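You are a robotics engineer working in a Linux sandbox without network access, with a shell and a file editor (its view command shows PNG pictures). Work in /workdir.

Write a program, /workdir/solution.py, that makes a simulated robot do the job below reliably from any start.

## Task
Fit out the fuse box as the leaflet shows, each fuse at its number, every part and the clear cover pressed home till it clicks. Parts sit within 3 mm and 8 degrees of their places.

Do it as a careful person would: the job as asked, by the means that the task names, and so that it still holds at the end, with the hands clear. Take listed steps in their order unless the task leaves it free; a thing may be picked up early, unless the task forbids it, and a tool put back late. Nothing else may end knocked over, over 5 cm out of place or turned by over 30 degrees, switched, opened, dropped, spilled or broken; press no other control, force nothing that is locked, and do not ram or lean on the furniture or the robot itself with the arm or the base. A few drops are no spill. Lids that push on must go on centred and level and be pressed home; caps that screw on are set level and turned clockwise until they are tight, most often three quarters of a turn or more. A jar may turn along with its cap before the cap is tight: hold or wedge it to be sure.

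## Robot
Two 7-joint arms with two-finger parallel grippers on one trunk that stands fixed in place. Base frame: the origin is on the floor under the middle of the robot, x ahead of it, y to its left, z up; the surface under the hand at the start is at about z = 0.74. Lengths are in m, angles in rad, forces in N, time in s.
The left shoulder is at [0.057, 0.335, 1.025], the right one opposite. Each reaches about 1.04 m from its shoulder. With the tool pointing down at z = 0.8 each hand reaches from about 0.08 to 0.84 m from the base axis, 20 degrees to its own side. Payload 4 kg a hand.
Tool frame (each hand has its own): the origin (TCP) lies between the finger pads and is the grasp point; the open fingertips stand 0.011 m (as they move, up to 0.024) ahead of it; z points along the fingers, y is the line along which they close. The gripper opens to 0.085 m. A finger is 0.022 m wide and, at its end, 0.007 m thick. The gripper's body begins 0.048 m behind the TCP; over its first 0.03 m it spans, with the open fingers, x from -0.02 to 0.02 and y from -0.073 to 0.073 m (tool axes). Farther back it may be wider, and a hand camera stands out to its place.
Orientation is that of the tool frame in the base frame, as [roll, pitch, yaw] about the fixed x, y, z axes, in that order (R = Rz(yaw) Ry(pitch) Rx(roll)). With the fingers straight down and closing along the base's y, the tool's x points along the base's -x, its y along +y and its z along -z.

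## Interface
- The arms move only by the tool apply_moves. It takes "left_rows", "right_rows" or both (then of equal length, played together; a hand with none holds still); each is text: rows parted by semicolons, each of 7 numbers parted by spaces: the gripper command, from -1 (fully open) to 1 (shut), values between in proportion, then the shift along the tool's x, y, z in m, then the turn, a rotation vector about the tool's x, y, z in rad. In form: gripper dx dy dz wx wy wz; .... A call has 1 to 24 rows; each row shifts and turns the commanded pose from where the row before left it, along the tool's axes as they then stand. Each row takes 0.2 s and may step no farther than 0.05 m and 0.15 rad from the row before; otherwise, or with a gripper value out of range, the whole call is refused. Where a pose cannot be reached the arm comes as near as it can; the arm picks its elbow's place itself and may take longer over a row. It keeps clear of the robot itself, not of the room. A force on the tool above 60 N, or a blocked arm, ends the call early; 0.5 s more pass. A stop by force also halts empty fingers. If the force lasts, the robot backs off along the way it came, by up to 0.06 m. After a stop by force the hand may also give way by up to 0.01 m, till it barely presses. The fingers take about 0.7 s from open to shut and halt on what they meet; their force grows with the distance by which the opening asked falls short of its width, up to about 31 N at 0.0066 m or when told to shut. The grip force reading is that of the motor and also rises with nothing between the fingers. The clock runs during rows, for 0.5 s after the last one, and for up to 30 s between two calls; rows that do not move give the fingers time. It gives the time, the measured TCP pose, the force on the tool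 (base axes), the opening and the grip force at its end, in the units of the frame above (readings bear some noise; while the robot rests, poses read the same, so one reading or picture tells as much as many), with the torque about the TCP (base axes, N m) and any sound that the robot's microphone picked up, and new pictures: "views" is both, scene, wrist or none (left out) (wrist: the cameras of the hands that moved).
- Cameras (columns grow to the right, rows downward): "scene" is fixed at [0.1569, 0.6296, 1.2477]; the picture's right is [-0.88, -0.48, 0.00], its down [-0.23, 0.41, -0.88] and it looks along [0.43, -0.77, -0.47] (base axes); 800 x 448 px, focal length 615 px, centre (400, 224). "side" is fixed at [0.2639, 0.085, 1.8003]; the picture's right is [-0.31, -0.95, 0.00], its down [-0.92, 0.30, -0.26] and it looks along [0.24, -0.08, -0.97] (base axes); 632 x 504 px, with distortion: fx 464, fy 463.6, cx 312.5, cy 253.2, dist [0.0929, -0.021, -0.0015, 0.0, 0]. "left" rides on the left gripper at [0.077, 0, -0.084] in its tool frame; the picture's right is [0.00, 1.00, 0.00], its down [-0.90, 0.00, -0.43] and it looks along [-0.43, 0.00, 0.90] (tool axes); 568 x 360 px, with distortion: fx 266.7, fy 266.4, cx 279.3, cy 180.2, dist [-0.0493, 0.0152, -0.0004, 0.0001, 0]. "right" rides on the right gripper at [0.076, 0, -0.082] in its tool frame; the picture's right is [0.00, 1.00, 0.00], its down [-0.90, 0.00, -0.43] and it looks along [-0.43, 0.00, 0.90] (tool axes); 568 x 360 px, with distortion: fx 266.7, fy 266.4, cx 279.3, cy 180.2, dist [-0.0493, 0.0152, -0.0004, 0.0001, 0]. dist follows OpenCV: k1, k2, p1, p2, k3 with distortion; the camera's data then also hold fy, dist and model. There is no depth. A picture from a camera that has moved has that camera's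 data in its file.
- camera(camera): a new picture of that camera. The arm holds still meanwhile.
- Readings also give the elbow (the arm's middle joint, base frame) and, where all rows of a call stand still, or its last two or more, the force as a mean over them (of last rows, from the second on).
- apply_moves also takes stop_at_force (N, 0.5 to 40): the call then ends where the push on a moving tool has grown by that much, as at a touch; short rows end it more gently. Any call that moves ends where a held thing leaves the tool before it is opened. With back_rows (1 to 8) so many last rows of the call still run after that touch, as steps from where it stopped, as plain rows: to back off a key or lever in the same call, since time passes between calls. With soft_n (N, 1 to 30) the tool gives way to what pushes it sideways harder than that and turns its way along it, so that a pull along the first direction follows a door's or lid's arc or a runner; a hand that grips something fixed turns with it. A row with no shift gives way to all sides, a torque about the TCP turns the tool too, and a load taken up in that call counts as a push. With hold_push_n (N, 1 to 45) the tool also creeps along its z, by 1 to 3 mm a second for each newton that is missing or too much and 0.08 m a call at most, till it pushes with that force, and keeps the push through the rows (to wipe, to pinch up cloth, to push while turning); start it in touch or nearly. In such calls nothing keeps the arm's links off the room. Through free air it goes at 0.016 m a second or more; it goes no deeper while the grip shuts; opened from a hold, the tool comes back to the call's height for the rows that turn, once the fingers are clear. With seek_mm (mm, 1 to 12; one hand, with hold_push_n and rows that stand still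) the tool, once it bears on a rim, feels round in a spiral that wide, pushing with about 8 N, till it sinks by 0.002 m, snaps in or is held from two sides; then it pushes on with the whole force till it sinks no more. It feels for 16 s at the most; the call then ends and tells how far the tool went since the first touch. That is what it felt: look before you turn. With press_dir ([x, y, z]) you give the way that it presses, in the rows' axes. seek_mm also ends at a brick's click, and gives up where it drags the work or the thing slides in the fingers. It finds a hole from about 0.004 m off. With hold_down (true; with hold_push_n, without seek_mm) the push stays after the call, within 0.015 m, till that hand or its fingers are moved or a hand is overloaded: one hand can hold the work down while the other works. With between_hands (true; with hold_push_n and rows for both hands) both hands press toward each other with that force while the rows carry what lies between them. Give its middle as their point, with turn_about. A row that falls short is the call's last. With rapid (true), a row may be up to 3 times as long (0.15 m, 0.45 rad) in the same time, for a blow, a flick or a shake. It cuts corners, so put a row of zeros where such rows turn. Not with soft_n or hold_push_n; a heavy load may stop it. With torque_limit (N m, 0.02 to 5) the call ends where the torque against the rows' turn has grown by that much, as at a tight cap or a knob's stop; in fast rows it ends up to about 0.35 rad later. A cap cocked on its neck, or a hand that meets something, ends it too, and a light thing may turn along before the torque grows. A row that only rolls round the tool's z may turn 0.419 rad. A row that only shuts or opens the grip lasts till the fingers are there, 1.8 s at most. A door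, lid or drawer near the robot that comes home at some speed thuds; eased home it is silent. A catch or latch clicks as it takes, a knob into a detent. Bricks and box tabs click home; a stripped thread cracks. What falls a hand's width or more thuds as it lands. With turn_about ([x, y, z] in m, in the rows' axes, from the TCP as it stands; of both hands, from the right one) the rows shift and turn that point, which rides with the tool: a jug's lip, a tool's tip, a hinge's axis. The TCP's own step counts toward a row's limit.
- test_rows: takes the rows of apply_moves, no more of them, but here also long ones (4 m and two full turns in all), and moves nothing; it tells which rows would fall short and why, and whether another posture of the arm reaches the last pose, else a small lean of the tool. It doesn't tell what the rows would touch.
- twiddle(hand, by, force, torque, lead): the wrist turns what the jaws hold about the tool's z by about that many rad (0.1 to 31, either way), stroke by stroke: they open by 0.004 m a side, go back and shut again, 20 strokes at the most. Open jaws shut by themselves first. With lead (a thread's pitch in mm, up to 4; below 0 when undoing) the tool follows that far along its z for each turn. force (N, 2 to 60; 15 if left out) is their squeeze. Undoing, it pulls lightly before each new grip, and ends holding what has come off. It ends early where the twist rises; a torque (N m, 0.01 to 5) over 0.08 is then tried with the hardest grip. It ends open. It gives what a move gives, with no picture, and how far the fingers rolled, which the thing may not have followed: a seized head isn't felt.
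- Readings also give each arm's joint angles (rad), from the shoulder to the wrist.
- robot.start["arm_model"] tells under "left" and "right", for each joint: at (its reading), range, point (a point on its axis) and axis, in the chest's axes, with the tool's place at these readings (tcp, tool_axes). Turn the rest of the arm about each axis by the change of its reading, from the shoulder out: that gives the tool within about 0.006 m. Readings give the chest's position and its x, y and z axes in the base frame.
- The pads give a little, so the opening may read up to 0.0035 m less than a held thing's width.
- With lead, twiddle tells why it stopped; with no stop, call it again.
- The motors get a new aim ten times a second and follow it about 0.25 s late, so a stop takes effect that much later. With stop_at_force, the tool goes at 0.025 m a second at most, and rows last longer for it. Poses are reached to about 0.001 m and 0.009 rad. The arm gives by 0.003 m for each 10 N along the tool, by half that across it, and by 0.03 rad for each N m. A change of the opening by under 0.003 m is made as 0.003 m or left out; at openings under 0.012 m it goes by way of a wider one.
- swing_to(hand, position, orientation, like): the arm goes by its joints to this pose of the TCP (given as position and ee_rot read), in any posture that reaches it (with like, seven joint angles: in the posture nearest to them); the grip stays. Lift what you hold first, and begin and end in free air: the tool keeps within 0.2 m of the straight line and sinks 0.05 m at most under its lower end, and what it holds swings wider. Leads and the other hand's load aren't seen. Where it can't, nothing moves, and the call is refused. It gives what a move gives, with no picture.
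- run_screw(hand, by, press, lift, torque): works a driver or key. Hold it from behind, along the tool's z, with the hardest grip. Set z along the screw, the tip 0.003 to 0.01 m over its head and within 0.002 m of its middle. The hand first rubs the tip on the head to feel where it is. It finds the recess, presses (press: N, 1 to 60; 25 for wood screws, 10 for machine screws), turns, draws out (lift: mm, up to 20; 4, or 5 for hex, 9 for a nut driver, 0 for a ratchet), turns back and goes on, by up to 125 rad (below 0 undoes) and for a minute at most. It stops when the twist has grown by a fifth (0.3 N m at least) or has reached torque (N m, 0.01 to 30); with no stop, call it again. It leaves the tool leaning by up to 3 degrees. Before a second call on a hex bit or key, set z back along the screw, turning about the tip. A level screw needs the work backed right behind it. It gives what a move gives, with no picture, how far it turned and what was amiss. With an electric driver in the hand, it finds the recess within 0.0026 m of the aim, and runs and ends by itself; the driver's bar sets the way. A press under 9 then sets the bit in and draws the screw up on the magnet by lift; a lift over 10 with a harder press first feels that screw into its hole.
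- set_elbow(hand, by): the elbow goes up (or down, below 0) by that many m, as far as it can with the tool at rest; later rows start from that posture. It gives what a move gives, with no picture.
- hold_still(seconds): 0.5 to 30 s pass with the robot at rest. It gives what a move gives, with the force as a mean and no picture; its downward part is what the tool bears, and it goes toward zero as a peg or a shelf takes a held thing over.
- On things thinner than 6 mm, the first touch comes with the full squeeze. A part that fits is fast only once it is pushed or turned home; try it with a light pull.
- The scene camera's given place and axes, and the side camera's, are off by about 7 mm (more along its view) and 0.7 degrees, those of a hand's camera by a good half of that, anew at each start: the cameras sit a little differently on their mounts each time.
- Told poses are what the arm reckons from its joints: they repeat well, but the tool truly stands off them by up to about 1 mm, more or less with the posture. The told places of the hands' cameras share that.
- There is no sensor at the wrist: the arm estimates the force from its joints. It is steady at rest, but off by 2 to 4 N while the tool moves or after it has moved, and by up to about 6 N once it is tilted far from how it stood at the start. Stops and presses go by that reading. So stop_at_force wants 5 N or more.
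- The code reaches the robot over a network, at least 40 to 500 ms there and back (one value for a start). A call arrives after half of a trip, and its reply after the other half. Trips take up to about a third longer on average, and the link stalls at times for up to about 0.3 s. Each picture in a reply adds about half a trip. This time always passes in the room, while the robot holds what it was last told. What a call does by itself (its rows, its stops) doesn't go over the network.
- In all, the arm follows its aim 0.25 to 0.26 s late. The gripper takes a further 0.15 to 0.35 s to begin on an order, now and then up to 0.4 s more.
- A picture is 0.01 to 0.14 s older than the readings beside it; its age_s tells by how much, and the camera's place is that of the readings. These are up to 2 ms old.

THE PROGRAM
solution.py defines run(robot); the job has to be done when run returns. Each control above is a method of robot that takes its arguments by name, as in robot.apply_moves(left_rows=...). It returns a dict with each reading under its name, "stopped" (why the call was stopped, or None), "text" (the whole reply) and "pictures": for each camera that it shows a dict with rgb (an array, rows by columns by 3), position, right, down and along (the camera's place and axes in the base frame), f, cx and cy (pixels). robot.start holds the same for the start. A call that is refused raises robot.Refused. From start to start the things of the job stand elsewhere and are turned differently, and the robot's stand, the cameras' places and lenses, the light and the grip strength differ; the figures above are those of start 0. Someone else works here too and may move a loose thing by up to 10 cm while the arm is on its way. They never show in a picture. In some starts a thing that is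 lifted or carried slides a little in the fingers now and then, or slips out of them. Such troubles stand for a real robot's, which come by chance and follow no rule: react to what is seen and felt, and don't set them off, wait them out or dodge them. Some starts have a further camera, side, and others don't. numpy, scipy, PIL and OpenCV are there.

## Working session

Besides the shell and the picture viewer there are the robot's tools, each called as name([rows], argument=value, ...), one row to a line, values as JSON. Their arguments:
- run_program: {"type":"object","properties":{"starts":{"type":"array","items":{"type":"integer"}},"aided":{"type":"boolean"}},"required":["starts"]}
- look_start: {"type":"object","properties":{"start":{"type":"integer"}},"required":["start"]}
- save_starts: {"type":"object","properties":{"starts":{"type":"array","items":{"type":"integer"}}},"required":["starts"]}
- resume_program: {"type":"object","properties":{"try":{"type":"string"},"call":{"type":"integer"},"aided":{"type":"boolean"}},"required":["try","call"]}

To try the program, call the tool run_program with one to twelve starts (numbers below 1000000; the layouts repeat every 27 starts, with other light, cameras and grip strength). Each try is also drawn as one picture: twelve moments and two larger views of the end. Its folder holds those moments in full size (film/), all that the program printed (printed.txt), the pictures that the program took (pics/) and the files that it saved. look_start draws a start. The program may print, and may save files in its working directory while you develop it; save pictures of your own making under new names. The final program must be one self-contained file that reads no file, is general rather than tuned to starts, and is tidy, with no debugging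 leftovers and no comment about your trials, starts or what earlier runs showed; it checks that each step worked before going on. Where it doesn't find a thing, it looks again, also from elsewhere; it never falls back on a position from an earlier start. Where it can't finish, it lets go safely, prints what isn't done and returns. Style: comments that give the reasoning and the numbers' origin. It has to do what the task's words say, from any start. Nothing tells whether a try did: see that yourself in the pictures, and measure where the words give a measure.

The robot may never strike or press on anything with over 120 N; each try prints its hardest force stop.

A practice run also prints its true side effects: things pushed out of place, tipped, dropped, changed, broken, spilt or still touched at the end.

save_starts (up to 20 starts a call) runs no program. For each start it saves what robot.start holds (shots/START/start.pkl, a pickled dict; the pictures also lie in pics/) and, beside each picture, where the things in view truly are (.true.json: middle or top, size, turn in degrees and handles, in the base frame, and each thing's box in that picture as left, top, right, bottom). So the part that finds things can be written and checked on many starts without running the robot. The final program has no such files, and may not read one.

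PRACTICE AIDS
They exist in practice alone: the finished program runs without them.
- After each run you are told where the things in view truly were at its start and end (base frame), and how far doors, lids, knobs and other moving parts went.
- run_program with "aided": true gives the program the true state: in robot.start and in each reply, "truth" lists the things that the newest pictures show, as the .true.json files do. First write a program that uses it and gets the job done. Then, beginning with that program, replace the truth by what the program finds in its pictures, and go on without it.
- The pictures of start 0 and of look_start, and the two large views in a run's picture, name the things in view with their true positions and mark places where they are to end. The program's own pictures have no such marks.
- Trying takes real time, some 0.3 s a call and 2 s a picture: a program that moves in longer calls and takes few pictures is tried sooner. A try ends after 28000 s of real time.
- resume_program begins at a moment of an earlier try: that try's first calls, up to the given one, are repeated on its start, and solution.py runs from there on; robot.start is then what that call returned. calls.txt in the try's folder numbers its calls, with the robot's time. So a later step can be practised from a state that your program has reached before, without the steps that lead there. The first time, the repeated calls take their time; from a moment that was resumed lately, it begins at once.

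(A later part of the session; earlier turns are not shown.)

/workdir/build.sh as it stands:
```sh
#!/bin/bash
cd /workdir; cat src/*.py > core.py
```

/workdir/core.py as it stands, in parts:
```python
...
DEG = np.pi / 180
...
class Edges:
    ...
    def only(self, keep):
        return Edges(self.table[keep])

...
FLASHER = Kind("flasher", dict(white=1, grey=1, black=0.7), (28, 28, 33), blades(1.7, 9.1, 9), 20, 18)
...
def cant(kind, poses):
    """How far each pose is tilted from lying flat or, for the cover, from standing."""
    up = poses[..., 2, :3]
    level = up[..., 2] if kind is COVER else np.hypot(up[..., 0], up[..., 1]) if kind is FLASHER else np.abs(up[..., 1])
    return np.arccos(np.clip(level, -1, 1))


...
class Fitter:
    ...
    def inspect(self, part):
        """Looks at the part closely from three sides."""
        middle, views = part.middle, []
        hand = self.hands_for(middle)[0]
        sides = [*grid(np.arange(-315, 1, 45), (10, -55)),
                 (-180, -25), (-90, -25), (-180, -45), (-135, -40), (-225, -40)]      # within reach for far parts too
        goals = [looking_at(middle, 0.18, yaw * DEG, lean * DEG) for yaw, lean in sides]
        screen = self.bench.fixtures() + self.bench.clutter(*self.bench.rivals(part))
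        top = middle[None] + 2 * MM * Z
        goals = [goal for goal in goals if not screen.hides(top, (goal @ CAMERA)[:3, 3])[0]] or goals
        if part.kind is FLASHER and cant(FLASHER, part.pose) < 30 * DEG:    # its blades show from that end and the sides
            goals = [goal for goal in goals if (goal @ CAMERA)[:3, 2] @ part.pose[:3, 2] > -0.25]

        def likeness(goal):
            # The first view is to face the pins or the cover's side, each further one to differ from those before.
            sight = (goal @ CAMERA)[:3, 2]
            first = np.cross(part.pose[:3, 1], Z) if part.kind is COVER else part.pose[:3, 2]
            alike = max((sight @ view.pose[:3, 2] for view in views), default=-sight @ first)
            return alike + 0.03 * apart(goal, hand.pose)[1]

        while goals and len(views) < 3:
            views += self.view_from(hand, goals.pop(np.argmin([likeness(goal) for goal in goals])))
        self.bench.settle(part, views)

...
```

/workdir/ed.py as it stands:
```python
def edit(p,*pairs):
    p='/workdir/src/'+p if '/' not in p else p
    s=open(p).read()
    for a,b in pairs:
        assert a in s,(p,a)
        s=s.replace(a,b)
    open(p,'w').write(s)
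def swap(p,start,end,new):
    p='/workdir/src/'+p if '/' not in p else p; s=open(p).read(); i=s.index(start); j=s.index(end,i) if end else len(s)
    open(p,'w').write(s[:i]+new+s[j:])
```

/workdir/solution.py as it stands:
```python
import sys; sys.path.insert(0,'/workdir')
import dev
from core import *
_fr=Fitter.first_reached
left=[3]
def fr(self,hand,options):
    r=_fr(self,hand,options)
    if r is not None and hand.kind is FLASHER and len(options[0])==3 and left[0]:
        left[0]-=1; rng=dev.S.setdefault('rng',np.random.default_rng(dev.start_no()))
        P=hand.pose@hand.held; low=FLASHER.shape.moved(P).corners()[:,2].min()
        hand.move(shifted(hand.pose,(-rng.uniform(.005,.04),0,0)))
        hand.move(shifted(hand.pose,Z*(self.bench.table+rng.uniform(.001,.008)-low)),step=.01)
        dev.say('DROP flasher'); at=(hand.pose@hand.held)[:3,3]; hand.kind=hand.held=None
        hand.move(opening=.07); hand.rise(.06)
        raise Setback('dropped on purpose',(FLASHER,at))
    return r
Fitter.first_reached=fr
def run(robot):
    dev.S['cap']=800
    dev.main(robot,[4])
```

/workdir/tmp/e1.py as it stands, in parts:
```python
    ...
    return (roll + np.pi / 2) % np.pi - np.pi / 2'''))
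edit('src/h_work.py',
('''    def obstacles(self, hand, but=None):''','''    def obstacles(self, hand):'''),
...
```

View /workdir/tmp/a.png

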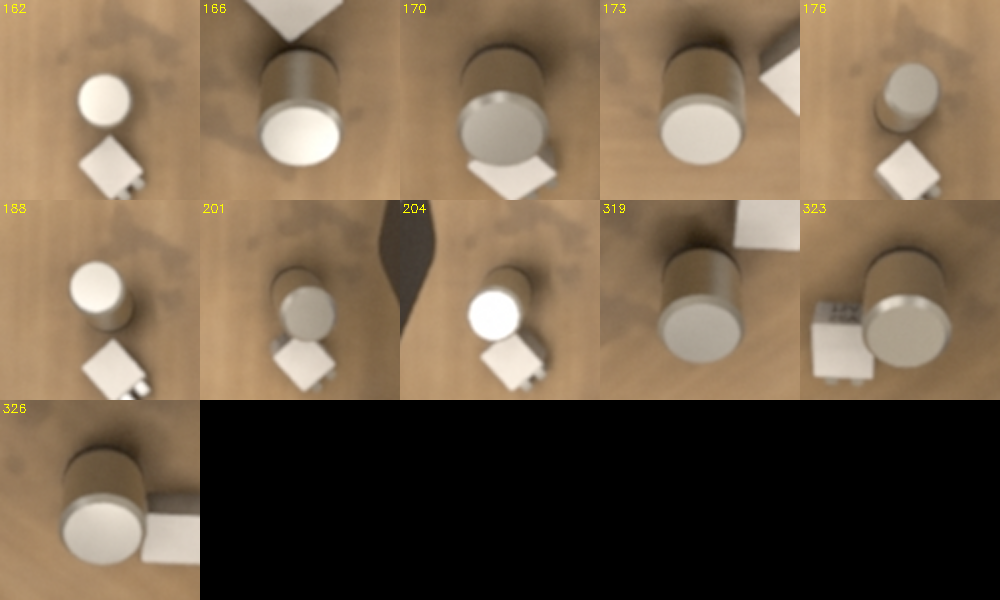

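```bash
cd /workdir && python - <<'E'
from ed import edit
edit('src/h_work.py',("        if part.kind is FLASHER and cant(FLASHER, part.pose) < 30 * DEG:    # its blades show from that end and the sides\n","        if part.kind is FLASHER and cant(FLASHER, part.pose) < 30 * DEG:\n            # Its blades show from that end and from the sides only.\n"))
E
./build.sh; python tmp/unused.py; awk 'length>120' core.py; cp core.py solution.py; cp -r src old/src_050; python -c "import solution; print(solution.run)"; grep -n -i -E "open\(|pickle|truth|/workdir|start [0-9]|trial|debug" solution.py; md5sum solution.py; ls runs | grep -E "_start3(0|1|2)[0-9]$"
```

```text
def run
always given spot_box near
<function run at 0x7fca46f34ea0>
462640c01c9887033bcc0de1fda152e9  solution.py
```

run_program(starts=[300,301,302,303,304,305,306,307,308,309,310,311])

```text
start 300: the program ran to its end; ended at 1367 s after 910 calls; force stops 0; side effects: none; picture: runs/050_start300/film.png
truly, at the start (base frame, m): green thirty amp fuse middle [0.676, 0.176, 0.743], turned 150.0 degrees; blue fifteen amp fuse middle [0.351, -0.015, 0.743], turned 74.0 degrees; red ten amp fuse middle [0.713, 0.013, 0.743], turned -174.0 degrees; orange five amp fuse middle [0.451, 0.184, 0.743], turned 83.0 degrees; yellow twenty amp fuse middle [0.427, -0.064, 0.743], turned 28.0 degrees; red ten amp fuse middle [0.452, 0.081, 0.743], turned 178.0 degrees; purple three amp fuse middle [0.458, 0.005, 0.743], turned 50.0 degrees; blue fifteen amp fuse middle [0.464, 0.14, 0.743], turned -88.0 degrees; black relay middle [0.504, -0.357, 0.747], turned -46.0 degrees; white relay middle [0.696, -0.159, 0.747], turned -106.0 degrees; white relay middle [0.622, -0.355, 0.747],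 turned 46.0 degrees; black relay middle [0.706, -0.296, 0.747], turned 178.0 degrees; round flasher middle [0.588, -0.495, 0.754], turned 167.0 degrees; brown diode middle [0.415, -0.429, 0.745], turned -77.0 degrees; blue igniter middle [0.618, -0.667, 0.752], turned -148.0 degrees; clear fuse cover middle [0.736, 0.089, 0.753], turned 21.0 degrees
truly, at the end (base frame, m): green thirty amp fuse middle [0.547, -0.062, 0.775], turned -90.0 degrees; blue fifteen amp fuse middle [0.547, -0.078, 0.775], turned -90.0 degrees; red ten amp fuse middle [0.548, -0.142, 0.775], turned -90.0 degrees; orange five amp fuse middle [0.547, -0.11, 0.775], turned -90.0 degrees; yellow twenty amp fuse middle [0.547, -0.126, 0.775], turned -90.0 degrees; red ten amp fuse middle [0.547, -0.094, 0.775], turned -90.0 degrees; purple three amp fuse middle [0.546, -0.158, 0.775], turned -90.0 degrees; blue fifteen amp fuse middle [0.546, -0.174, 0.775], turned -90.0 degrees; black relay middle [0.615, -0.062, 0.781], turned -90.0 degrees; white relay middle [0.615, -0.134, 0.781], turned -90.0 degrees; white relay middle [0.615, -0.098, 0.781], turned -90.0 degrees; black relay middle [0.615, -0.17, 0.781], turned -90.0 degrees; round flasher middle [0.614, -0.212, 0.786], turned -90.0 degrees; brown diode middle [0.546, -0.216, 0.778], turned -90.0 degrees; blue igniter middle [0.583, -0.264, 0.79], turned -90.0 degrees; clear fuse cover middle [0.547, -0.118, 0.778], turned -90.0 degrees
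black relay: it does not lie as was thought
All parts are fitted and have clicked home.

start 301: the program ran to its end; ended at 1700 s after 1154 calls; force stops 0; side effects: none; picture: runs/050_start301/film.png
truly, at the start (base frame, m): green thirty amp fuse middle [0.59, 0.302, 0.743], turned 35.0 degrees; blue fifteen amp fuse middle [0.407, 0.237, 0.743], turned 26.0 degrees; red ten amp fuse middle [0.472, 0.105, 0.743], turned 107.0 degrees; orange five amp fuse middle [0.472, 0.284, 0.743], turned -117.0 degrees; yellow twenty amp fuse middle [0.474, 0.207, 0.743], turned 18.0 degrees; red ten amp fuse middle [0.528, 0.3, 0.757], turned -90.0 degrees; purple three amp fuse middle [0.595, 0.196, 0.743], turned -88.0 degrees; blue fifteen amp fuse middle [0.697, 0.327, 0.743], turned 94.0 degrees; black relay middle [0.735, -0.143, 0.747], turned -173.0 degrees; white relay middle [0.743, -0.004, 0.747], turned -55.0 degrees; white relay middle [0.663, -0.437, 0.748], turned 0.0 degrees; black relay middle [0.699, -0.09, 0.747], turned 168.0 degrees; round flasher middle [0.774, -0.289, 0.754], turned 11.0 degrees; brown diode middle [0.343, -0.377, 0.745], turned -16.0 degrees; blue igniter middle [0.43, -0.154, 0.752], turned -8.0 degrees; clear fuse cover middle [0.737, 0.182, 0.753], turned -95.0 degrees
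truly, at the end (base frame, m): green thirty amp fuse middle [0.547, 0.088, 0.775], turned -90.0 degrees; blue fifteen amp fuse middle [0.547, 0.072, 0.775], turned -90.0 degrees; red ten amp fuse middle [0.547, 0.056, 0.775], turned -90.0 degrees; orange five amp fuse middle [0.547, 0.04, 0.775], turned -90.0 degrees; yellow twenty amp fuse middle [0.547, 0.024, 0.775], turned -90.0 degrees; red ten amp fuse middle [0.547, 0.008, 0.775], turned 90.0 degrees; purple three amp fuse middle [0.547, -0.008, 0.775], turned -90.0 degrees; blue fifteen amp fuse middle [0.547, -0.024, 0.775], turned -90.0 degrees; black relay middle [0.615, 0.088, 0.781], turned -90.0 degrees; white relay middle [0.615, 0.016, 0.781], turned -90.0 degrees; white relay middle [0.615, 0.052, 0.781], turned -90.0 degrees; black relay middle [0.615, -0.02, 0.781], turned -90.0 degrees; round flasher middle [0.615, -0.062, 0.786], turned 93.0 degrees; brown diode middle [0.547, -0.066, 0.778], turned 90.0 degrees; blue igniter middle [0.583, -0.114, 0.79], turned -90.0 degrees; clear fuse cover middle [0.547, 0.032, 0.778], turned -90.0 degrees
white relay: it slipped out of the fingers
white relay: the fingers did not close on it as planned
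flasher: it does not go in
flasher: it slipped out of the fingers
diode: it slipped out of the fingers
cover: it slipped out of the fingers
cover: the left arm stopped: stopped in row 2 (left hand): the held thing left the tool; the commanded pose is now the measured one
All parts are fitted and have clicked home.

start 302: the program ran to its end; ended at 1430 s after 897 calls; force stops 0; side effects: none; picture: runs/050_start302/film.png
truly, at the start (base frame, m): green thirty amp fuse middle [0.788, 0.214, 0.743], turned 172.0 degrees; blue fifteen amp fuse middle [0.578, 0.26, 0.757], turned -90.0 degrees; red ten amp fuse middle [0.516, 0.131, 0.743], turned -135.0 degrees; orange five amp fuse middle [0.613, 0.379, 0.743], turned 50.0 degrees; yellow twenty amp fuse middle [0.5, 0.069, 0.743], turned 18.0 degrees; red ten amp fuse middle [0.516, 0.307, 0.743], turned 161.0 degrees; purple three amp fuse middle [0.638, 0.272, 0.743], turned 11.0 degrees; blue fifteen amp fuse middle [0.732, 0.251, 0.743], turned 147.0 degrees; black relay middle [0.468, -0.178, 0.747], turned 104.0 degrees; white relay middle [0.63, -0.233, 0.747], turned -105.0 degrees; white relay middle [0.509, -0.314, 0.747], turned -93.0 degrees; black relay middle [0.523, -0.111, 0.747], turned -46.0 degrees; round flasher middle [0.511, -0.027, 0.754], turned -14.0 degrees; brown diode middle [0.51, -0.252, 0.745], turned -35.0 degrees; blue igniter middle [0.809, -0.366, 0.752], turned -41.0 degrees; clear fuse cover middle [0.751, 0.102, 0.753], turned -94.0 degrees
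truly, at the end (base frame, m): green thirty amp fuse middle [0.597, 0.088, 0.775], turned -90.0 degrees; blue fifteen amp fuse middle [0.598, -0.024, 0.775], turned -90.0 degrees; red ten amp fuse middle [0.598, 0.056, 0.775], turned -90.0 degrees; orange five amp fuse middle [0.597, 0.04, 0.775], turned -90.0 degrees; yellow twenty amp fuse middle [0.598, 0.024, 0.775], turned -90.0 degrees; red ten amp fuse middle [0.597, 0.008, 0.775], turned -90.0 degrees; purple three amp fuse middle [0.597, -0.008, 0.775], turned -90.0 degrees; blue fifteen amp fuse middle [0.597, 0.072, 0.775], turned -90.0 degrees; black relay middle [0.665, 0.088, 0.781], turned -90.0 degrees; white relay middle [0.665, 0.016, 0.781], turned -90.0 degrees; white relay middle [0.665, 0.052, 0.781], turned -90.0 degrees; black relay middle [0.665, -0.02, 0.781], turned -90.0 degrees; round flasher middle [0.665, -0.062, 0.786], turned -92.0 degrees; brown diode middle [0.597, -0.066, 0.778], turned -90.0 degrees; blue igniter middle [0.633, -0.114, 0.79], turned -90.0 degrees; clear fuse cover middle [0.597, 0.032, 0.778], turned -90.0 degrees
All parts are fitted and have clicked home.

start 303: the program ran to its end; ended at 1655 s after 1069 calls; force stops 0; side effects: none; picture: runs/050_start303/film.png
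truly, at the start (base frame, m): green thirty amp fuse middle [0.482, 0.268, 0.743], turned 92.0 degrees; blue fifteen amp fuse middle [0.441, 0.128, 0.743], turned 177.0 degrees; red ten amp fuse middle [0.7, 0.107, 0.743], turned -41.0 degrees; orange five amp fuse middle [0.395, 0.278, 0.743], turned 150.0 degrees; yellow twenty amp fuse middle [0.48, 0.118, 0.743], turned -1.0 degrees; red ten amp fuse middle [0.539, 0.298, 0.759], turned -23.0 degrees; purple three amp fuse middle [0.576, 0.235, 0.743], turned -144.0 degrees; blue fifteen amp fuse middle [0.488, 0.336, 0.743], turned -46.0 degrees; black relay middle [0.747, -0.152, 0.747], turned 15.0 degrees; white relay middle [0.503, -0.549, 0.747], turned 153.0 degrees; white relay middle [0.675, -0.2, 0.747], turned -103.0 degrees; black relay middle [0.455, -0.279, 0.747], turned 4.0 degrees; round flasher middle [0.793, -0.311, 0.754], turned -58.0 degrees; brown diode middle [0.722, -0.034, 0.745], turned -147.0 degrees; blue igniter middle [0.381, -0.348, 0.752], turned 43.0 degrees; clear fuse cover middle [0.761, 0.235, 0.753], turned 157.0 degrees
truly, at the end (base frame, m): green thirty amp fuse middle [0.547, 0.038, 0.775], turned -90.0 degrees; blue fifteen amp fuse middle [0.547, 0.022, 0.775], turned -90.0 degrees; red ten amp fuse middle [0.547, 0.006, 0.775], turned -90.0 degrees; orange five amp fuse middle [0.547, -0.01, 0.775], turned -90.0 degrees; yellow twenty amp fuse middle [0.547, -0.026, 0.775], turned -90.0 degrees; red ten amp fuse middle [0.547, -0.042, 0.775], turned 90.0 degrees; purple three amp fuse middle [0.547, -0.058, 0.775], turned -90.0 degrees; blue fifteen amp fuse middle [0.547, -0.074, 0.775], turned 90.0 degrees; black relay middle [0.615, -0.07, 0.781], turned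 -90.0 degrees; white relay middle [0.615, 0.002, 0.781], turned 90.0 degrees; white relay middle [0.615, -0.034, 0.781], turned -90.0 degrees; black relay middle [0.615, 0.038, 0.781], turned -90.0 degrees; round flasher middle [0.615, -0.112, 0.786], turned -86.0 degrees; brown diode middle [0.547, -0.116, 0.778], turned -90.0 degrees; blue igniter middle [0.583, -0.164, 0.79], turned -90.0 degrees; clear fuse cover middle [0.547, -0.018, 0.778], turned 90.0 degrees
white relay: it slipped out of the fingers
red 10 A fuse: it slipped out of the fingers
red 10 A fuse: the left arm stopped: stopped in row 1 (left hand): the held thing left the tool; the commanded pose is now the measured one
red 10 A fuse: it slipped out of the fingers
blue 15 A fuse: it slipped out of the fingers
All parts are fitted and have clicked home.

start 304: the program ran to its end; ended at 1841 s after 1035 calls; force stops 0; side effects: none; picture: runs/050_start304/film.png
truly, at the start (base frame, m): green thirty amp fuse middle [0.583, 0.327, 0.743], turned -86.0 degrees; blue fifteen amp fuse middle [0.314, 0.279, 0.743], turned -109.0 degrees; red ten amp fuse middle [0.473, 0.159, 0.743], turned -137.0 degrees; orange five amp fuse middle [0.376, 0.452, 0.743], turned 24.0 degrees; yellow twenty amp fuse middle [0.414, 0.286, 0.743], turned -48.0 degrees; red ten amp fuse middle [0.43, 0.245, 0.743], turned 175.0 degrees; purple three amp fuse middle [0.628, 0.31, 0.757], turned -90.0 degrees; blue fifteen amp fuse middle [0.591, 0.384, 0.743], turned -154.0 degrees; black relay middle [0.703, -0.34, 0.747], turned 180.0 degrees; white relay middle [0.471, -0.358, 0.747], turned -157.0 degrees; white relay middle [0.661, -0.433, 0.747], turned -100.0 degrees; black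 relay middle [0.417, -0.047, 0.747], turned 171.0 degrees; round flasher middle [0.791, -0.188, 0.754], turned -135.0 degrees; brown diode middle [0.483, -0.008, 0.745], turned 73.0 degrees; blue igniter middle [0.57, -0.337, 0.756], turned -26.0 degrees; clear fuse cover middle [0.702, 0.346, 0.753], turned 73.0 degrees
truly, at the end (base frame, m): green thirty amp fuse middle [0.547, 0.138, 0.775], turned -90.0 degrees; blue fifteen amp fuse middle [0.547, 0.122, 0.775], turned -90.0 degrees; red ten amp fuse middle [0.547, 0.106, 0.775], turned -90.0 degrees; orange five amp fuse middle [0.547, 0.09, 0.775], turned -90.0 degrees; yellow twenty amp fuse middle [0.547, 0.074, 0.775], turned -90.0 degrees; red ten amp fuse middle [0.547, 0.058, 0.775], turned -90.0 degrees; purple three amp fuse middle [0.547, 0.042, 0.775], turned -90.0 degrees; blue fifteen amp fuse middle [0.547, 0.026, 0.775], turned -90.0 degrees; black relay middle [0.615, 0.138, 0.781], turned -90.0 degrees; white relay middle [0.615, 0.102, 0.781], turned -90.0 degrees; white relay middle [0.615, 0.066, 0.781], turned -90.0 degrees; black relay middle [0.615, 0.03, 0.781], turned -90.0 degrees; round flasher middle [0.615, -0.012, 0.786], turned -86.0 degrees; brown diode middle [0.547, -0.016, 0.778], turned -90.0 degrees; blue igniter middle [0.583, -0.064, 0.79], turned -90.0 degrees; clear fuse cover middle [0.547, 0.082, 0.778], turned -90.0 degrees
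black relay: it slipped out of the fingers
flasher: it did not click home
yellow 20 A fuse: it does not go in
All parts are fitted and have clicked home.

start 305: the program ran to its end; ended at 1651 s after 1103 calls; force stops 0; side effects: none; picture: runs/050_start305/film.png
truly, at the start (base frame, m): green thirty amp fuse middle [0.658, 0.173, 0.743], turned 0.0 degrees; blue fifteen amp fuse middle [0.66, 0.046, 0.743], turned 75.0 degrees; red ten amp fuse middle [0.726, -0.048, 0.743], turned -48.0 degrees; orange five amp fuse middle [0.588, 0.257, 0.743], turned 86.0 degrees; yellow twenty amp fuse middle [0.483, 0.062, 0.743], turned 57.0 degrees; red ten amp fuse middle [0.356, 0.054, 0.743], turned 47.0 degrees; purple three amp fuse middle [0.696, -0.004, 0.743], turned -141.0 degrees; blue fifteen amp fuse middle [0.655, 0.258, 0.743], turned 35.0 degrees; black relay middle [0.694, -0.407, 0.747], turned -60.0 degrees; white relay middle [0.721, -0.238, 0.747], turned 169.0 degrees; white relay middle [0.587, -0.613, 0.747], turned -99.0 degrees; black relay middle [0.563, -0.47, 0.747], turned 118.0 degrees; round flasher middle [0.396, -0.237, 0.754], turned 166.0 degrees; brown diode middle [0.735, -0.314, 0.745], turned -116.0 degrees; blue igniter middle [0.53, -0.342, 0.752], turned 46.0 degrees; clear fuse cover middle [0.74, 0.13, 0.753], turned -72.0 degrees
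truly, at the end (base frame, m): green thirty amp fuse middle [0.547, -0.062, 0.775], turned -90.0 degrees; blue fifteen amp fuse middle [0.547, -0.078, 0.775], turned -90.0 degrees; red ten amp fuse middle [0.547, -0.094, 0.775], turned -90.0 degrees; orange five amp fuse middle [0.547, -0.11, 0.775], turned -90.0 degrees; yellow twenty amp fuse middle [0.547, -0.126, 0.775], turned -90.0 degrees; red ten amp fuse middle [0.548, -0.142, 0.775], turned 90.0 degrees; purple three amp fuse middle [0.548, -0.158, 0.775], turned -90.0 degrees; blue fifteen amp fuse middle [0.547, -0.174, 0.775], turned -90.0 degrees; black relay middle [0.615, -0.17, 0.781], turned -90.0 degrees; white relay middle [0.615, -0.134, 0.781], turned -90.0 degrees; white relay middle [0.615, -0.098, 0.781], turned -90.0 degrees; black relay middle [0.615, -0.062, 0.781], turned -90.0 degrees; round flasher middle [0.615, -0.212, 0.786], turned 90.0 degrees; brown diode middle [0.546, -0.216, 0.778], turned -90.0 degrees; blue igniter middle [0.583, -0.264, 0.79], turned -91.0 degrees; clear fuse cover middle [0.547, -0.118, 0.778], turned -90.0 degrees
black relay: it slipped out of the fingers
black relay: it does not go in
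white relay: it does not lie as was thought
flasher: it slipped out of the fingers
red 10 A fuse: it slipped out of the fingers
All parts are fitted and have clicked home.

start 306: the program ran to its end; ended at 2161 s after 1418 calls; force stops 0; side effects: none; picture: runs/050_start306/film.png
truly, at the start (base frame, m): green thirty amp fuse middle [0.628, 0.3, 0.757], turned -90.0 degrees; blue fifteen amp fuse middle [0.415, 0.158, 0.743], turned -143.0 degrees; red ten amp fuse middle [0.7, 0.095, 0.743], turned -154.0 degrees; orange five amp fuse middle [0.381, 0.346, 0.743], turned 87.0 degrees; yellow twenty amp fuse middle [0.406, 0.221, 0.743], turned 6.0 degrees; red ten amp fuse middle [0.386, 0.284, 0.743], turned 87.0 degrees; purple three amp fuse middle [0.706, 0.198, 0.743], turned -179.0 degrees; blue fifteen amp fuse middle [0.589, 0.297, 0.743], turned -118.0 degrees; black relay middle [0.67, -0.156, 0.752], turned -5.0 degrees; white relay middle [0.444, -0.173, 0.747], turned 179.0 degrees; white relay middle [0.725, -0.287, 0.747], turned 38.0 degrees; black relay middle [0.423, 0.027, 0.747], turned -41.0 degrees; round flasher middle [0.755, -0.416, 0.754], turned 48.0 degrees; brown diode middle [0.421, -0.126, 0.745], turned 24.0 degrees; blue igniter middle [0.338, -0.28, 0.752], turned 46.0 degrees; clear fuse cover middle [0.757, 0.268, 0.753], turned 166.0 degrees
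truly, at the end (base frame, m): green thirty amp fuse middle [0.548, 0.088, 0.775], turned 90.0 degrees; blue fifteen amp fuse middle [0.547, 0.072, 0.775], turned -90.0 degrees; red ten amp fuse middle [0.548, 0.056, 0.775], turned -90.0 degrees; orange five amp fuse middle [0.547, 0.04, 0.775], turned -90.0 degrees; yellow twenty amp fuse middle [0.547, 0.024, 0.775], turned -90.0 degrees; red ten amp fuse middle [0.547, 0.008, 0.775], turned -90.0 degrees; purple three amp fuse middle [0.547, -0.008, 0.775], turned -90.0 degrees; blue fifteen amp fuse middle [0.547, -0.024, 0.775], turned -90.0 degrees; black relay middle [0.615, 0.088, 0.781], turned -90.0 degrees; white relay middle [0.615, 0.016, 0.781], turned -90.0 degrees; white relay middle [0.615, 0.052, 0.781], turned -90.0 degrees; black relay middle [0.615, -0.02, 0.781], turned -90.0 degrees; round flasher middle [0.615, -0.062, 0.786], turned -93.0 degrees; brown diode middle [0.547, -0.066, 0.778], turned -90.0 degrees; blue igniter middle [0.583, -0.114, 0.79], turned -90.0 degrees; clear fuse cover middle [0.547, 0.032, 0.778], turned 90.0 degrees
black relay: it slipped out of the fingers
white relay: it slipped out of the fingers
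white relay: it did not click home
flasher: it does not go in
igniter: it slipped out of the fingers
blue 15 A fuse: it slipped out of the fingers
red 10 A fuse: it slipped out of the fingers
yellow 20 A fuse: it slipped out of the fingers
yellow 20 A fuse: it did not click home
red 10 A fuse: it slipped out of the fingers
All parts are fitted and have clicked home.

start 307: the program ran to its end; ended at 1426 s after 975 calls; force stops 0; side effects: none; picture: runs/050_start307/film.png
truly, at the start (base frame, m): green thirty amp fuse middle [0.678, 0.2, 0.757], turned -90.0 degrees; blue fifteen amp fuse middle [0.51, 0.137, 0.743], turned 152.0 degrees; red ten amp fuse middle [0.674, 0.081, 0.747], turned -120.0 degrees; orange five amp fuse middle [0.436, 0.185, 0.743], turned 63.0 degrees; yellow twenty amp fuse middle [0.636, 0.07, 0.743], turned 107.0 degrees; red ten amp fuse middle [0.578, 0.2, 0.757], turned -90.0 degrees; purple three amp fuse middle [0.678, 0.16, 0.757], turned -90.0 degrees; blue fifteen amp fuse middle [0.736, 0.252, 0.743], turned -47.0 degrees; black relay middle [0.511, -0.506, 0.747], turned -24.0 degrees; white relay middle [0.565, -0.561, 0.747], turned 126.0 degrees; white relay middle [0.756, -0.161, 0.747], turned 20.0 degrees; black relay middle [0.78, -0.25, 0.747], turned -37.0 degrees; round flasher middle [0.722, -0.408, 0.754], turned 110.0 degrees; brown diode middle [0.692, -0.306, 0.745], turned 78.0 degrees; blue igniter middle [0.509, -0.162, 0.752], turned 21.0 degrees; clear fuse cover middle [0.836, 0.162, 0.753], turned -17.0 degrees
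truly, at the end (base frame, m): green thirty amp fuse middle [0.597, -0.012, 0.775], turned 90.0 degrees; blue fifteen amp fuse middle [0.597, -0.028, 0.775], turned -90.0 degrees; red ten amp fuse middle [0.597, -0.044, 0.775], turned -90.0 degrees; orange five amp fuse middle [0.597, -0.06, 0.775], turned -90.0 degrees; yellow twenty amp fuse middle [0.597, -0.076, 0.775], turned -90.0 degrees; red ten amp fuse middle [0.596, -0.092, 0.775], turned 90.0 degrees; purple three amp fuse middle [0.596, -0.108, 0.775], turned 90.0 degrees; blue fifteen amp fuse middle [0.597, -0.124, 0.775], turned -90.0 degrees; black relay middle [0.665, -0.012, 0.781], turned -90.0 degrees; white relay middle [0.665, -0.048, 0.781], turned -90.0 degrees; white relay middle [0.665, -0.084, 0.781], turned -90.0 degrees; black relay middle [0.665, -0.12, 0.781], turned -90.0 degrees; round flasher middle [0.665, -0.162, 0.786], turned -91.0 degrees; brown diode middle [0.596, -0.166, 0.778], turned -90.0 degrees; blue igniter middle [0.633, -0.214, 0.79], turned -90.0 degrees; clear fuse cover middle [0.597, -0.068, 0.778], turned -90.0 degrees
white relay: it does not lie as was thought
red 10 A fuse: the fingers did not close on it as planned
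All parts are fitted and have clicked home.

start 308: the program ran to its end; ended at 1433 s after 926 calls; force stops 0; side effects: none; picture: runs/050_start308/film.png
truly, at the start (base frame, m): green thirty amp fuse middle [0.452, 0.23, 0.743], turned 134.0 degrees; blue fifteen amp fuse middle [0.528, 0.31, 0.757], turned -90.0 degrees; red ten amp fuse middle [0.719, 0.164, 0.743], turned -32.0 degrees; orange five amp fuse middle [0.493, 0.396, 0.743], turned -177.0 degrees; yellow twenty amp fuse middle [0.538, 0.225, 0.746], turned -90.0 degrees; red ten amp fuse middle [0.485, 0.334, 0.743], turned 92.0 degrees; purple three amp fuse middle [0.628, 0.31, 0.757], turned -90.0 degrees; blue fifteen amp fuse middle [0.657, 0.396, 0.743], turned -112.0 degrees; black relay middle [0.71, -0.457, 0.747], turned 119.0 degrees; white relay middle [0.427, -0.123, 0.747], turned 68.0 degrees; white relay middle [0.691, -0.07, 0.747], turned -66.0 degrees; black relay middle [0.731, -0.132, 0.747], turned -133.0 degrees; round flasher middle [0.612, -0.164, 0.757], turned 93.0 degrees; brown diode middle [0.482, -0.059, 0.745], turned 152.0 degrees; blue igniter middle [0.725, -0.229, 0.752], turned -72.0 degrees; clear fuse cover middle [0.723, 0.343, 0.753], turned -106.0 degrees
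truly, at the end (base frame, m): green thirty amp fuse middle [0.548, 0.138, 0.775], turned -90.0 degrees; blue fifteen amp fuse middle [0.547, 0.122, 0.775], turned 90.0 degrees; red ten amp fuse middle [0.547, 0.106, 0.775], turned -90.0 degrees; orange five amp fuse middle [0.547, 0.09, 0.775], turned -90.0 degrees; yellow twenty amp fuse middle [0.547, 0.074, 0.775], turned -90.0 degrees; red ten amp fuse middle [0.547, 0.058, 0.775], turned -90.0 degrees; purple three amp fuse middle [0.546, 0.042, 0.775], turned 90.0 degrees; blue fifteen amp fuse middle [0.547, 0.026, 0.775], turned -90.0 degrees; black relay middle [0.615, 0.138, 0.781], turned -90.0 degrees; white relay middle [0.615, 0.102, 0.781], turned -90.0 degrees; white relay middle [0.615, 0.066, 0.781], turned -90.0 degrees; black relay middle [0.615, 0.03, 0.781], turned -90.0 degrees; round flasher middle [0.615, -0.012, 0.786], turned -90.0 degrees; brown diode middle [0.547, -0.016, 0.778], turned -90.0 degrees; blue igniter middle [0.583, -0.064, 0.79], turned -90.0 degrees; clear fuse cover middle [0.547, 0.082, 0.778], turned 90.0 degrees
All parts are fitted and have clicked home.

start 309: the program ran to its end; ended at 1772 s after 960 calls; force stops 0; side effects: none; picture: runs/050_start309/film.png
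truly, at the start (base frame, m): green thirty amp fuse middle [0.716, 0.214, 0.743], turned -25.0 degrees; blue fifteen amp fuse middle [0.422, 0.118, 0.743], turned -127.0 degrees; red ten amp fuse middle [0.672, 0.121, 0.743], turned 125.0 degrees; orange five amp fuse middle [0.442, 0.297, 0.743], turned -70.0 degrees; yellow twenty amp fuse middle [0.461, 0.072, 0.743], turned 105.0 degrees; red ten amp fuse middle [0.591, 0.098, 0.743], turned -14.0 degrees; purple three amp fuse middle [0.628, 0.16, 0.757], turned -90.0 degrees; blue fifteen amp fuse middle [0.64, 0.281, 0.746], turned 90.0 degrees; black relay middle [0.407, -0.251, 0.747], turned 170.0 degrees; white relay middle [0.46, -0.048, 0.747], turned 159.0 degrees; white relay middle [0.396, -0.325, 0.747], turned 51.0 degrees; black relay middle [0.701, -0.425, 0.747], turned -21.0 degrees; round flasher middle [0.711, -0.329, 0.754], turned -115.0 degrees; brown diode middle [0.468, -0.317, 0.745], turned -54.0 degrees; blue igniter middle [0.824, -0.437, 0.752], turned -18.0 degrees; clear fuse cover middle [0.726, 0.089, 0.753], turned -92.0 degrees
truly, at the end (base frame, m): green thirty amp fuse middle [0.547, -0.012, 0.775], turned -90.0 degrees; blue fifteen amp fuse middle [0.548, -0.028, 0.775], turned -90.0 degrees; red ten amp fuse middle [0.547, -0.092, 0.775], turned -90.0 degrees; orange five amp fuse middle [0.547, -0.06, 0.775], turned -90.0 degrees; yellow twenty amp fuse middle [0.547, -0.076, 0.775], turned -90.0 degrees; red ten amp fuse middle [0.547, -0.044, 0.775], turned -90.0 degrees; purple three amp fuse middle [0.547, -0.108, 0.775], turned 90.0 degrees; blue fifteen amp fuse middle [0.547, -0.124, 0.775], turned -90.0 degrees; black relay middle [0.615, -0.012, 0.781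], turned -90.0 degrees; white relay middle [0.615, -0.084, 0.781], turned -90.0 degrees; white relay middle [0.615, -0.048, 0.781], turned -90.0 degrees; black relay middle [0.615, -0.12, 0.781], turned -90.0 degrees; round flasher middle [0.615, -0.162, 0.786], turned -91.0 degrees; brown diode middle [0.546, -0.166, 0.778], turned -90.0 degrees; blue igniter middle [0.583, -0.214, 0.79], turned -90.0 degrees; clear fuse cover middle [0.547, -0.068, 0.778], turned -90.0 degrees
white relay: the fingers did not close on it as planned
black relay: it slipped out of the fingers
blue 15 A fuse: the fingers did not close on it as planned
All parts are fitted and have clicked home.

start 310: the program ran to its end; ended at 1343 s after 928 calls; force stops 0; side effects: none; picture: runs/050_start310/film.png
truly, at the start (base frame, m): green thirty amp fuse middle [0.491, 0.216, 0.743], turned 173.0 degrees; blue fifteen amp fuse middle [0.361, 0.15, 0.743], turned -86.0 degrees; red ten amp fuse middle [0.628, 0.22, 0.757], turned -90.0 degrees; orange five amp fuse middle [0.527, 0.434, 0.743], turned -60.0 degrees; yellow twenty amp fuse middle [0.677, 0.212, 0.743], turned -159.0 degrees; red ten amp fuse middle [0.414, 0.332, 0.743], turned -148.0 degrees; purple three amp fuse middle [0.662, 0.295, 0.743], turned 8.0 degrees; blue fifteen amp fuse middle [0.66, 0.451, 0.743], turned 109.0 degrees; black relay middle [0.514, -0.511, 0.747], turned -47.0 degrees; white relay middle [0.677, 0.022, 0.747], turned 58.0 degrees; white relay middle [0.34, -0.311, 0.747], turned 90.0 degrees; black relay middle [0.644, -0.521, 0.747], turned -4.0 degrees; round flasher middle [0.709, -0.072, 0.754], turned -90.0 degrees; brown diode middle [0.574, -0.175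, 0.745], turned -150.0 degrees; blue igniter middle [0.443, -0.141, 0.752], turned -27.0 degrees; clear fuse cover middle [0.816, 0.28, 0.753], turned 177.0 degrees
truly, at the end (base frame, m): green thirty amp fuse middle [0.548, 0.088, 0.775], turned -90.0 degrees; blue fifteen amp fuse middle [0.548, 0.072, 0.775], turned -90.0 degrees; red ten amp fuse middle [0.547, 0.056, 0.775], turned 90.0 degrees; orange five amp fuse middle [0.547, 0.04, 0.775], turned -90.0 degrees; yellow twenty amp fuse middle [0.547, 0.024, 0.775], turned -90.0 degrees; red ten amp fuse middle [0.547, 0.008, 0.775], turned -90.0 degrees; purple three amp fuse middle [0.547, -0.008, 0.775], turned -90.0 degrees; blue fifteen amp fuse middle [0.547, -0.024, 0.775], turned -90.0 degrees; black relay middle [0.615, 0.088, 0.781], turned -90.0 degrees; white relay middle [0.615, 0.016, 0.781], turned -90.0 degrees; white relay middle [0.615, 0.052, 0.781], turned -90.0 degrees; black relay middle [0.615, -0.02, 0.781], turned -90.0 degrees; round flasher middle [0.615, -0.062, 0.786], turned -90.0 degrees; brown diode middle [0.547, -0.066, 0.778], turned -90.0 degrees; blue igniter middle [0.583, -0.114, 0.79], turned -90.0 degrees; clear fuse cover middle [0.547, 0.032, 0.778], turned 90.0 degrees
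All parts are fitted and have clicked home.

start 311: the program ran to its end; ended at 1648 s after 992 calls; force stops 0; side effects: none; picture: runs/050_start311/film.png
truly, at the start (base frame, m): green thirty amp fuse middle [0.678, 0.3, 0.757], turned -90.0 degrees; blue fifteen amp fuse middle [0.423, 0.127, 0.743], turned 33.0 degrees; red ten amp fuse middle [0.667, 0.181, 0.747], turned -95.0 degrees; orange five amp fuse middle [0.72, 0.33, 0.743], turned -20.0 degrees; yellow twenty amp fuse middle [0.474, 0.14, 0.743], turned -172.0 degrees; red ten amp fuse middle [0.578, 0.3, 0.757], turned -90.0 degrees; purple three amp fuse middle [0.528, 0.257, 0.743], turned 34.0 degrees; blue fifteen amp fuse middle [0.63, 0.301, 0.743], turned -136.0 degrees; black relay middle [0.428, -0.029, 0.747], turned -161.0 degrees; white relay middle [0.744, -0.229, 0.747], turned 130.0 degrees; white relay middle [0.509, -0.514, 0.747], turned -157.0 degrees; black relay middle [0.581, -0.218, 0.752], turned 87.0 degrees; round flasher middle [0.519, 0.018, 0.754], turned -124.0 degrees; brown diode middle [0.757, -0.009, 0.745], turned -86.0 degrees; blue igniter middle [0.496, -0.364, 0.752], turned 176.0 degrees; clear fuse cover middle [0.778, 0.233, 0.753], turned -60.0 degrees
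truly, at the end (base frame, m): green thirty amp fuse middle [0.598, 0.088, 0.775], turned -90.0 degrees; blue fifteen amp fuse middle [0.597, 0.072, 0.775], turned -90.0 degrees; red ten amp fuse middle [0.597, 0.056, 0.775], turned -90.0 degrees; orange five amp fuse middle [0.596, 0.04, 0.775], turned -90.0 degrees; yellow twenty amp fuse middle [0.598, 0.024, 0.775], turned -90.0 degrees; red ten amp fuse middle [0.596, 0.008, 0.775], turned -90.0 degrees; purple three amp fuse middle [0.596, -0.008, 0.775], turned -90.0 degrees; blue fifteen amp fuse middle [0.597, -0.024, 0.775], turned -90.0 degrees; black relay middle [0.665, -0.02, 0.781], turned -90.0 degrees; white relay middle [0.665, 0.016, 0.782], turned -90.0 degrees; white relay middle [0.665, 0.052, 0.781], turned -90.0 degrees; black relay middle [0.665, 0.088, 0.781], turned -90.0 degrees; round flasher middle [0.665, -0.062, 0.786], turned 91.0 degrees; brown diode middle [0.597, -0.066, 0.778], turned -90.0 degrees; blue igniter middle [0.633, -0.114, 0.79], turned -90.0 degrees; clear fuse cover middle [0.597, 0.032, 0.778], turned -90.0 degrees
red 10 A fuse: the fingers did not close on it as planned
All parts are fitted and have clicked home.
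```

```bash
cd /workdir; ls runs/050_start306 runs/050_start306/film | head -40; cat tmp/endview.py | head -30
```

```text
runs/050_start306:
calls.txt
film
film.png
pics
printed.txt
solution.py

runs/050_start306/film:
00_0s.png
01_53s.png
02_106s.png
03_211s.png
04_327s.png
05_512s.png
06_789s.png
07_973s.png
08_1197s.png
09_1475s.png
10_1815s.png
11_2161s.png
import sys
from xl import *
# the best late picture of the box in each try
out=[]
for run in sys.argv[1:]:
    fs=sorted(glob.glob(f'/workdir/runs/{run}/v*.pkl'))[::-1]; best=None
    for f in fs[:7]:
        v=load(run,int(f[-8:-4])); 
        if len(v.d['seated'])<15: break
        c=place(v.d['box'],[(0,56e-3,0),(0,-56e-3,0),(.068,-.05,0)]); u=v.pixels(c)
        ok=((u>5)&(u<v.size-5)).all() and (place(inverse(v.pose),c)[:,2]>0).all()
        if ok:
            d=np.linalg.norm(u[0]-u[1])
            if best is None or d>best[0]: best=d,v
    if best: v=best[1]; print(run,v.n,best[0]); out.append(crop(v,place(v.d['box'],(.02,-.02,0)),100,3))
    else: print(run,'none')
save('tmp/a.png',tile(out,3))
```

View /workdir/runs/050_start306/film.png

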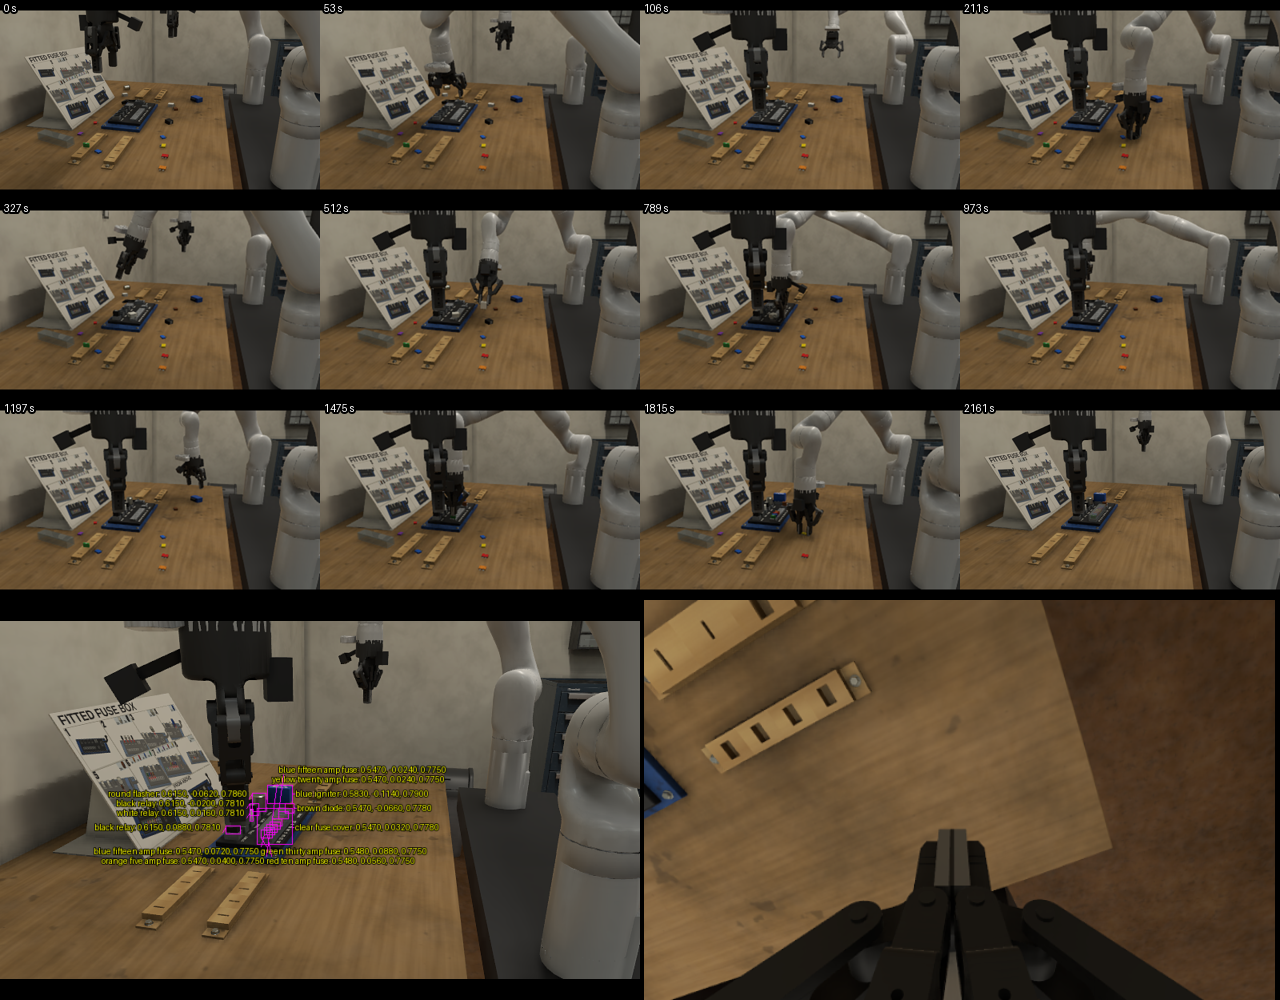

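```bash
cd /workdir && cat tmp/exp_cover2.py; cat src/d_box.py | sed -n 1,50p; for s in 1580 1581 1582 1586 1587 1589 206 1590 1591; do grep -H "DROP across" runs/048_start$s/log.txt | cut -c1-140; done
```

```text
import sys; sys.path.insert(0,'/workdir'); import dev; from dev import *
def run(robot):
    s=start_no(); rng=np.random.default_rng(s)
    todo=[['near','across','near'],['across','near','across']][s%2]
    S['cap']=3300
    def truth(h):
        T=h.robot.camera(camera=h.name).get('truth') or []; T=T['things'] if isinstance(T,dict) else T
        T=[t for t in T if 'cover' in t['name']]; B=S['F'].bench
        say('TRUTH',[(place(inverse(B.box),np.array(t['centre']))*1e3,t.get('yaw'),t.get('tilt')) for t in T])
        return T
    _insert=Fitter.insert
    def insert(self,step,tool):
        h=self.right
        if step.kind is COVER and todo and S['clock']<S['cap']-150:
            if 'first' not in S: S['first']=1; S['cap']=S['clock']+620
            what=todo.pop(0); over=shifted(tool,Z*.037)
            if what=='near': goal=shifted(over,X*rng.uniform(-.024,-.006))
            else:
                at=place(self.bench.box,(rng.uniform(-.01,.08),rng.uniform(-.11,.05),0))
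                goal=frame(np.r_[at[:2],over[2,3]+.022],Z*rng.uniform(-1.5,1.5))@shifted(over,-over[:3,3])
            if self.first_reached(h,[(goal,)]) is not None:
                at=(h.pose@h.held)[:3,3]; h.let_go(.05); say('DROP',what,place(inverse(self.bench.box),at)*1e3)
                self.view_of(h,np.r_[at[:2],.77],.25,-180,-25); T=truth(h); c=np.array(T[0]['centre']) if T else at
                if c[2]>.758:
                    for yaw,lean in((-270,10),(-90,-55),(0,10),(-180,10)): self.view_of(h,c,.18,yaw,lean)
                raise Setback('dropped on purpose',(COVER,at))
        _insert(self,step,tool)
    Fitter.insert=insert
    _settle=Bench.settle
    def settle(self,part,views):
        r=_settle(self,part,views)
        if part.kind is COVER: say('saw',r and desc(r))
        return r
    Bench.settle=settle
    dev.main(robot)


# ---------------------------------------------------------------- the fuse box

# Sizes in mm, measured in close pictures. The box's frame has its origin in the middle of the top
# of the fuse block, x toward the relays and y toward the 30 A end.
TABLE, BOX_HEIGHT = 0.74, 31 * MM
SLACK = [0.4, 0.4, 0.4, 1, 1, 1]
FUSE_SLOTS = [(0, 56 - 16 * k, 0) for k in range(8)]
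RELAY_SOCKETS = [(68, 56 - 36 * k, 6) for k in range(4)]
FLASHER_SLOT, IGNITER_SOCKET, DIODE_SLOT = (68, -94, 2), (36, -146, 5), (0, -98, 0)
PLATE = Shape.spans(((-39, 111), (-192, 108), (-31, -21)))
# Each socket: the middle of its top, and the half sizes of its outside and of its hole.
SOCKETS = ([((0, 0, 0), (12.35, 64.35), None)] + [(at, None, (8.5, 1.7)) for at in FUSE_SLOTS]
           + [(at, (14.65, 10.9), (12.0, 8.35)) for at in RELAY_SOCKETS]
           + [(FLASHER_SLOT, (15.35, 15.35), (9.9, 1.65)), (IGNITER_SOCKET, (21.3, 12.3), (15.9, 7.3)),
              (DIODE_SLOT, (12.35, 8.3), (8.5, 1.7))])
BOX_EDGES = Edges([row for at, *halves in SOCKETS for half, sign in zip(halves, (1, -1)) if half
                   for row in Edges.rim(*at, *half, sign)])


def spot_box(view, near=None):
    """How well the box's pattern of grey sockets on black shows in the picture, and at what pose."""
    pitch = 1.5
    xs, ys = np.arange(-16, 90, pitch), np.arange(-165, 75, pitch)
    pattern = np.zeros((len(xs), len(ys)), np.float32)
    for (x, y, _), *halves in SOCKETS:
        for half, shade in zip(halves, (1, 0)):
            if half:
                pattern[np.ix_(np.abs(xs - x) < half[0], np.abs(ys - y) < half[1])] = shade
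    if near is None:
        near, margin, yaws = frame(view.on_level(view.centre, TABLE + BOX_HEIGHT)[0]), 180, np.arange(-12, 13, 3)
    else:
        margin, yaws = 36, (-1.5, 0, 1.5)
    rows, columns = (np.arange(span[0] - margin, span[-1] + margin, pitch) * MM for span in (xs, ys))
    finds = []
    # Several heights are tried, since the camera may sit 15 mm off along its line of sight.
    for yaw, rise in grid(yaws, np.arange(-16, 25, 8)):
        plane = near @ frame(Z * rise * MM, Z * yaw * DEG)
        grey = np.log(view.plan(np.float32(view.rgb.min(-1)), plane, rows, columns) + 8)
        _, match, _, (column, row) = cv2.minMaxLoc(cv2.matchTemplate(grey, pattern, cv2.TM_CCOEFF_NORMED))
        finds.append((match, plane @ frame(np.array([row * pitch - margin, column * pitch - margin, -3]) * MM)))
    return max(finds, key=lambda find: find[0])


def box_edges(view, pose):
    return BOX_EDGES.only(view.sees(place(pose, BOX_EDGES.points)))


def calibrate(hand, views, rough):
runs/048_start1580/log.txt:## 1032 t=1945 cpu=152 real=2603 DROP across [  74.2 -103.6   66.2]
runs/048_start1581/log.txt:## 919 t=1713 cpu=132 real=2254 DROP across [  17.9 -100.8   67.3]
runs/048_start1581/log.txt:## 986 t=1824 cpu=137 real=2405 DROP across [ -1.3 -27.7  66.6]
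runs/048_start1582/log.txt:## 1412 t=2089 cpu=176 real=2940 DROP across [42.5 37.6 65.8]
runs/048_start1586/log.txt:## 1019 t=1819 cpu=143 real=2403 DROP across [ -0.2 -40.3  65.6]
runs/048_start1587/log.txt:## 1058 t=1624 cpu=147 real=2228 DROP across [ 56.5 -20.8  66.1]
runs/048_start1589/log.txt:## 947 t=1742 cpu=135 real=2330 DROP across [ 54.  -69.5  67.2]
runs/048_start206/log.txt:## 1084 t=1687 cpu=162 real=2441 DROP across [25.  49.9 66.4]
runs/048_start1590/log.txt:## 1129 t=1661 cpu=138 real=2344 DROP across [ 1.7 -4.6 65.7]
runs/048_start1591/log.txt:## 914 t=1645 cpu=123 real=2158 DROP across [ 6.9 22.5 64.9]
runs/048_start1591/log.txt:## 1110 t=2008 cpu=138 real=2635 DROP across [-1.8 38.6 65.9]
```

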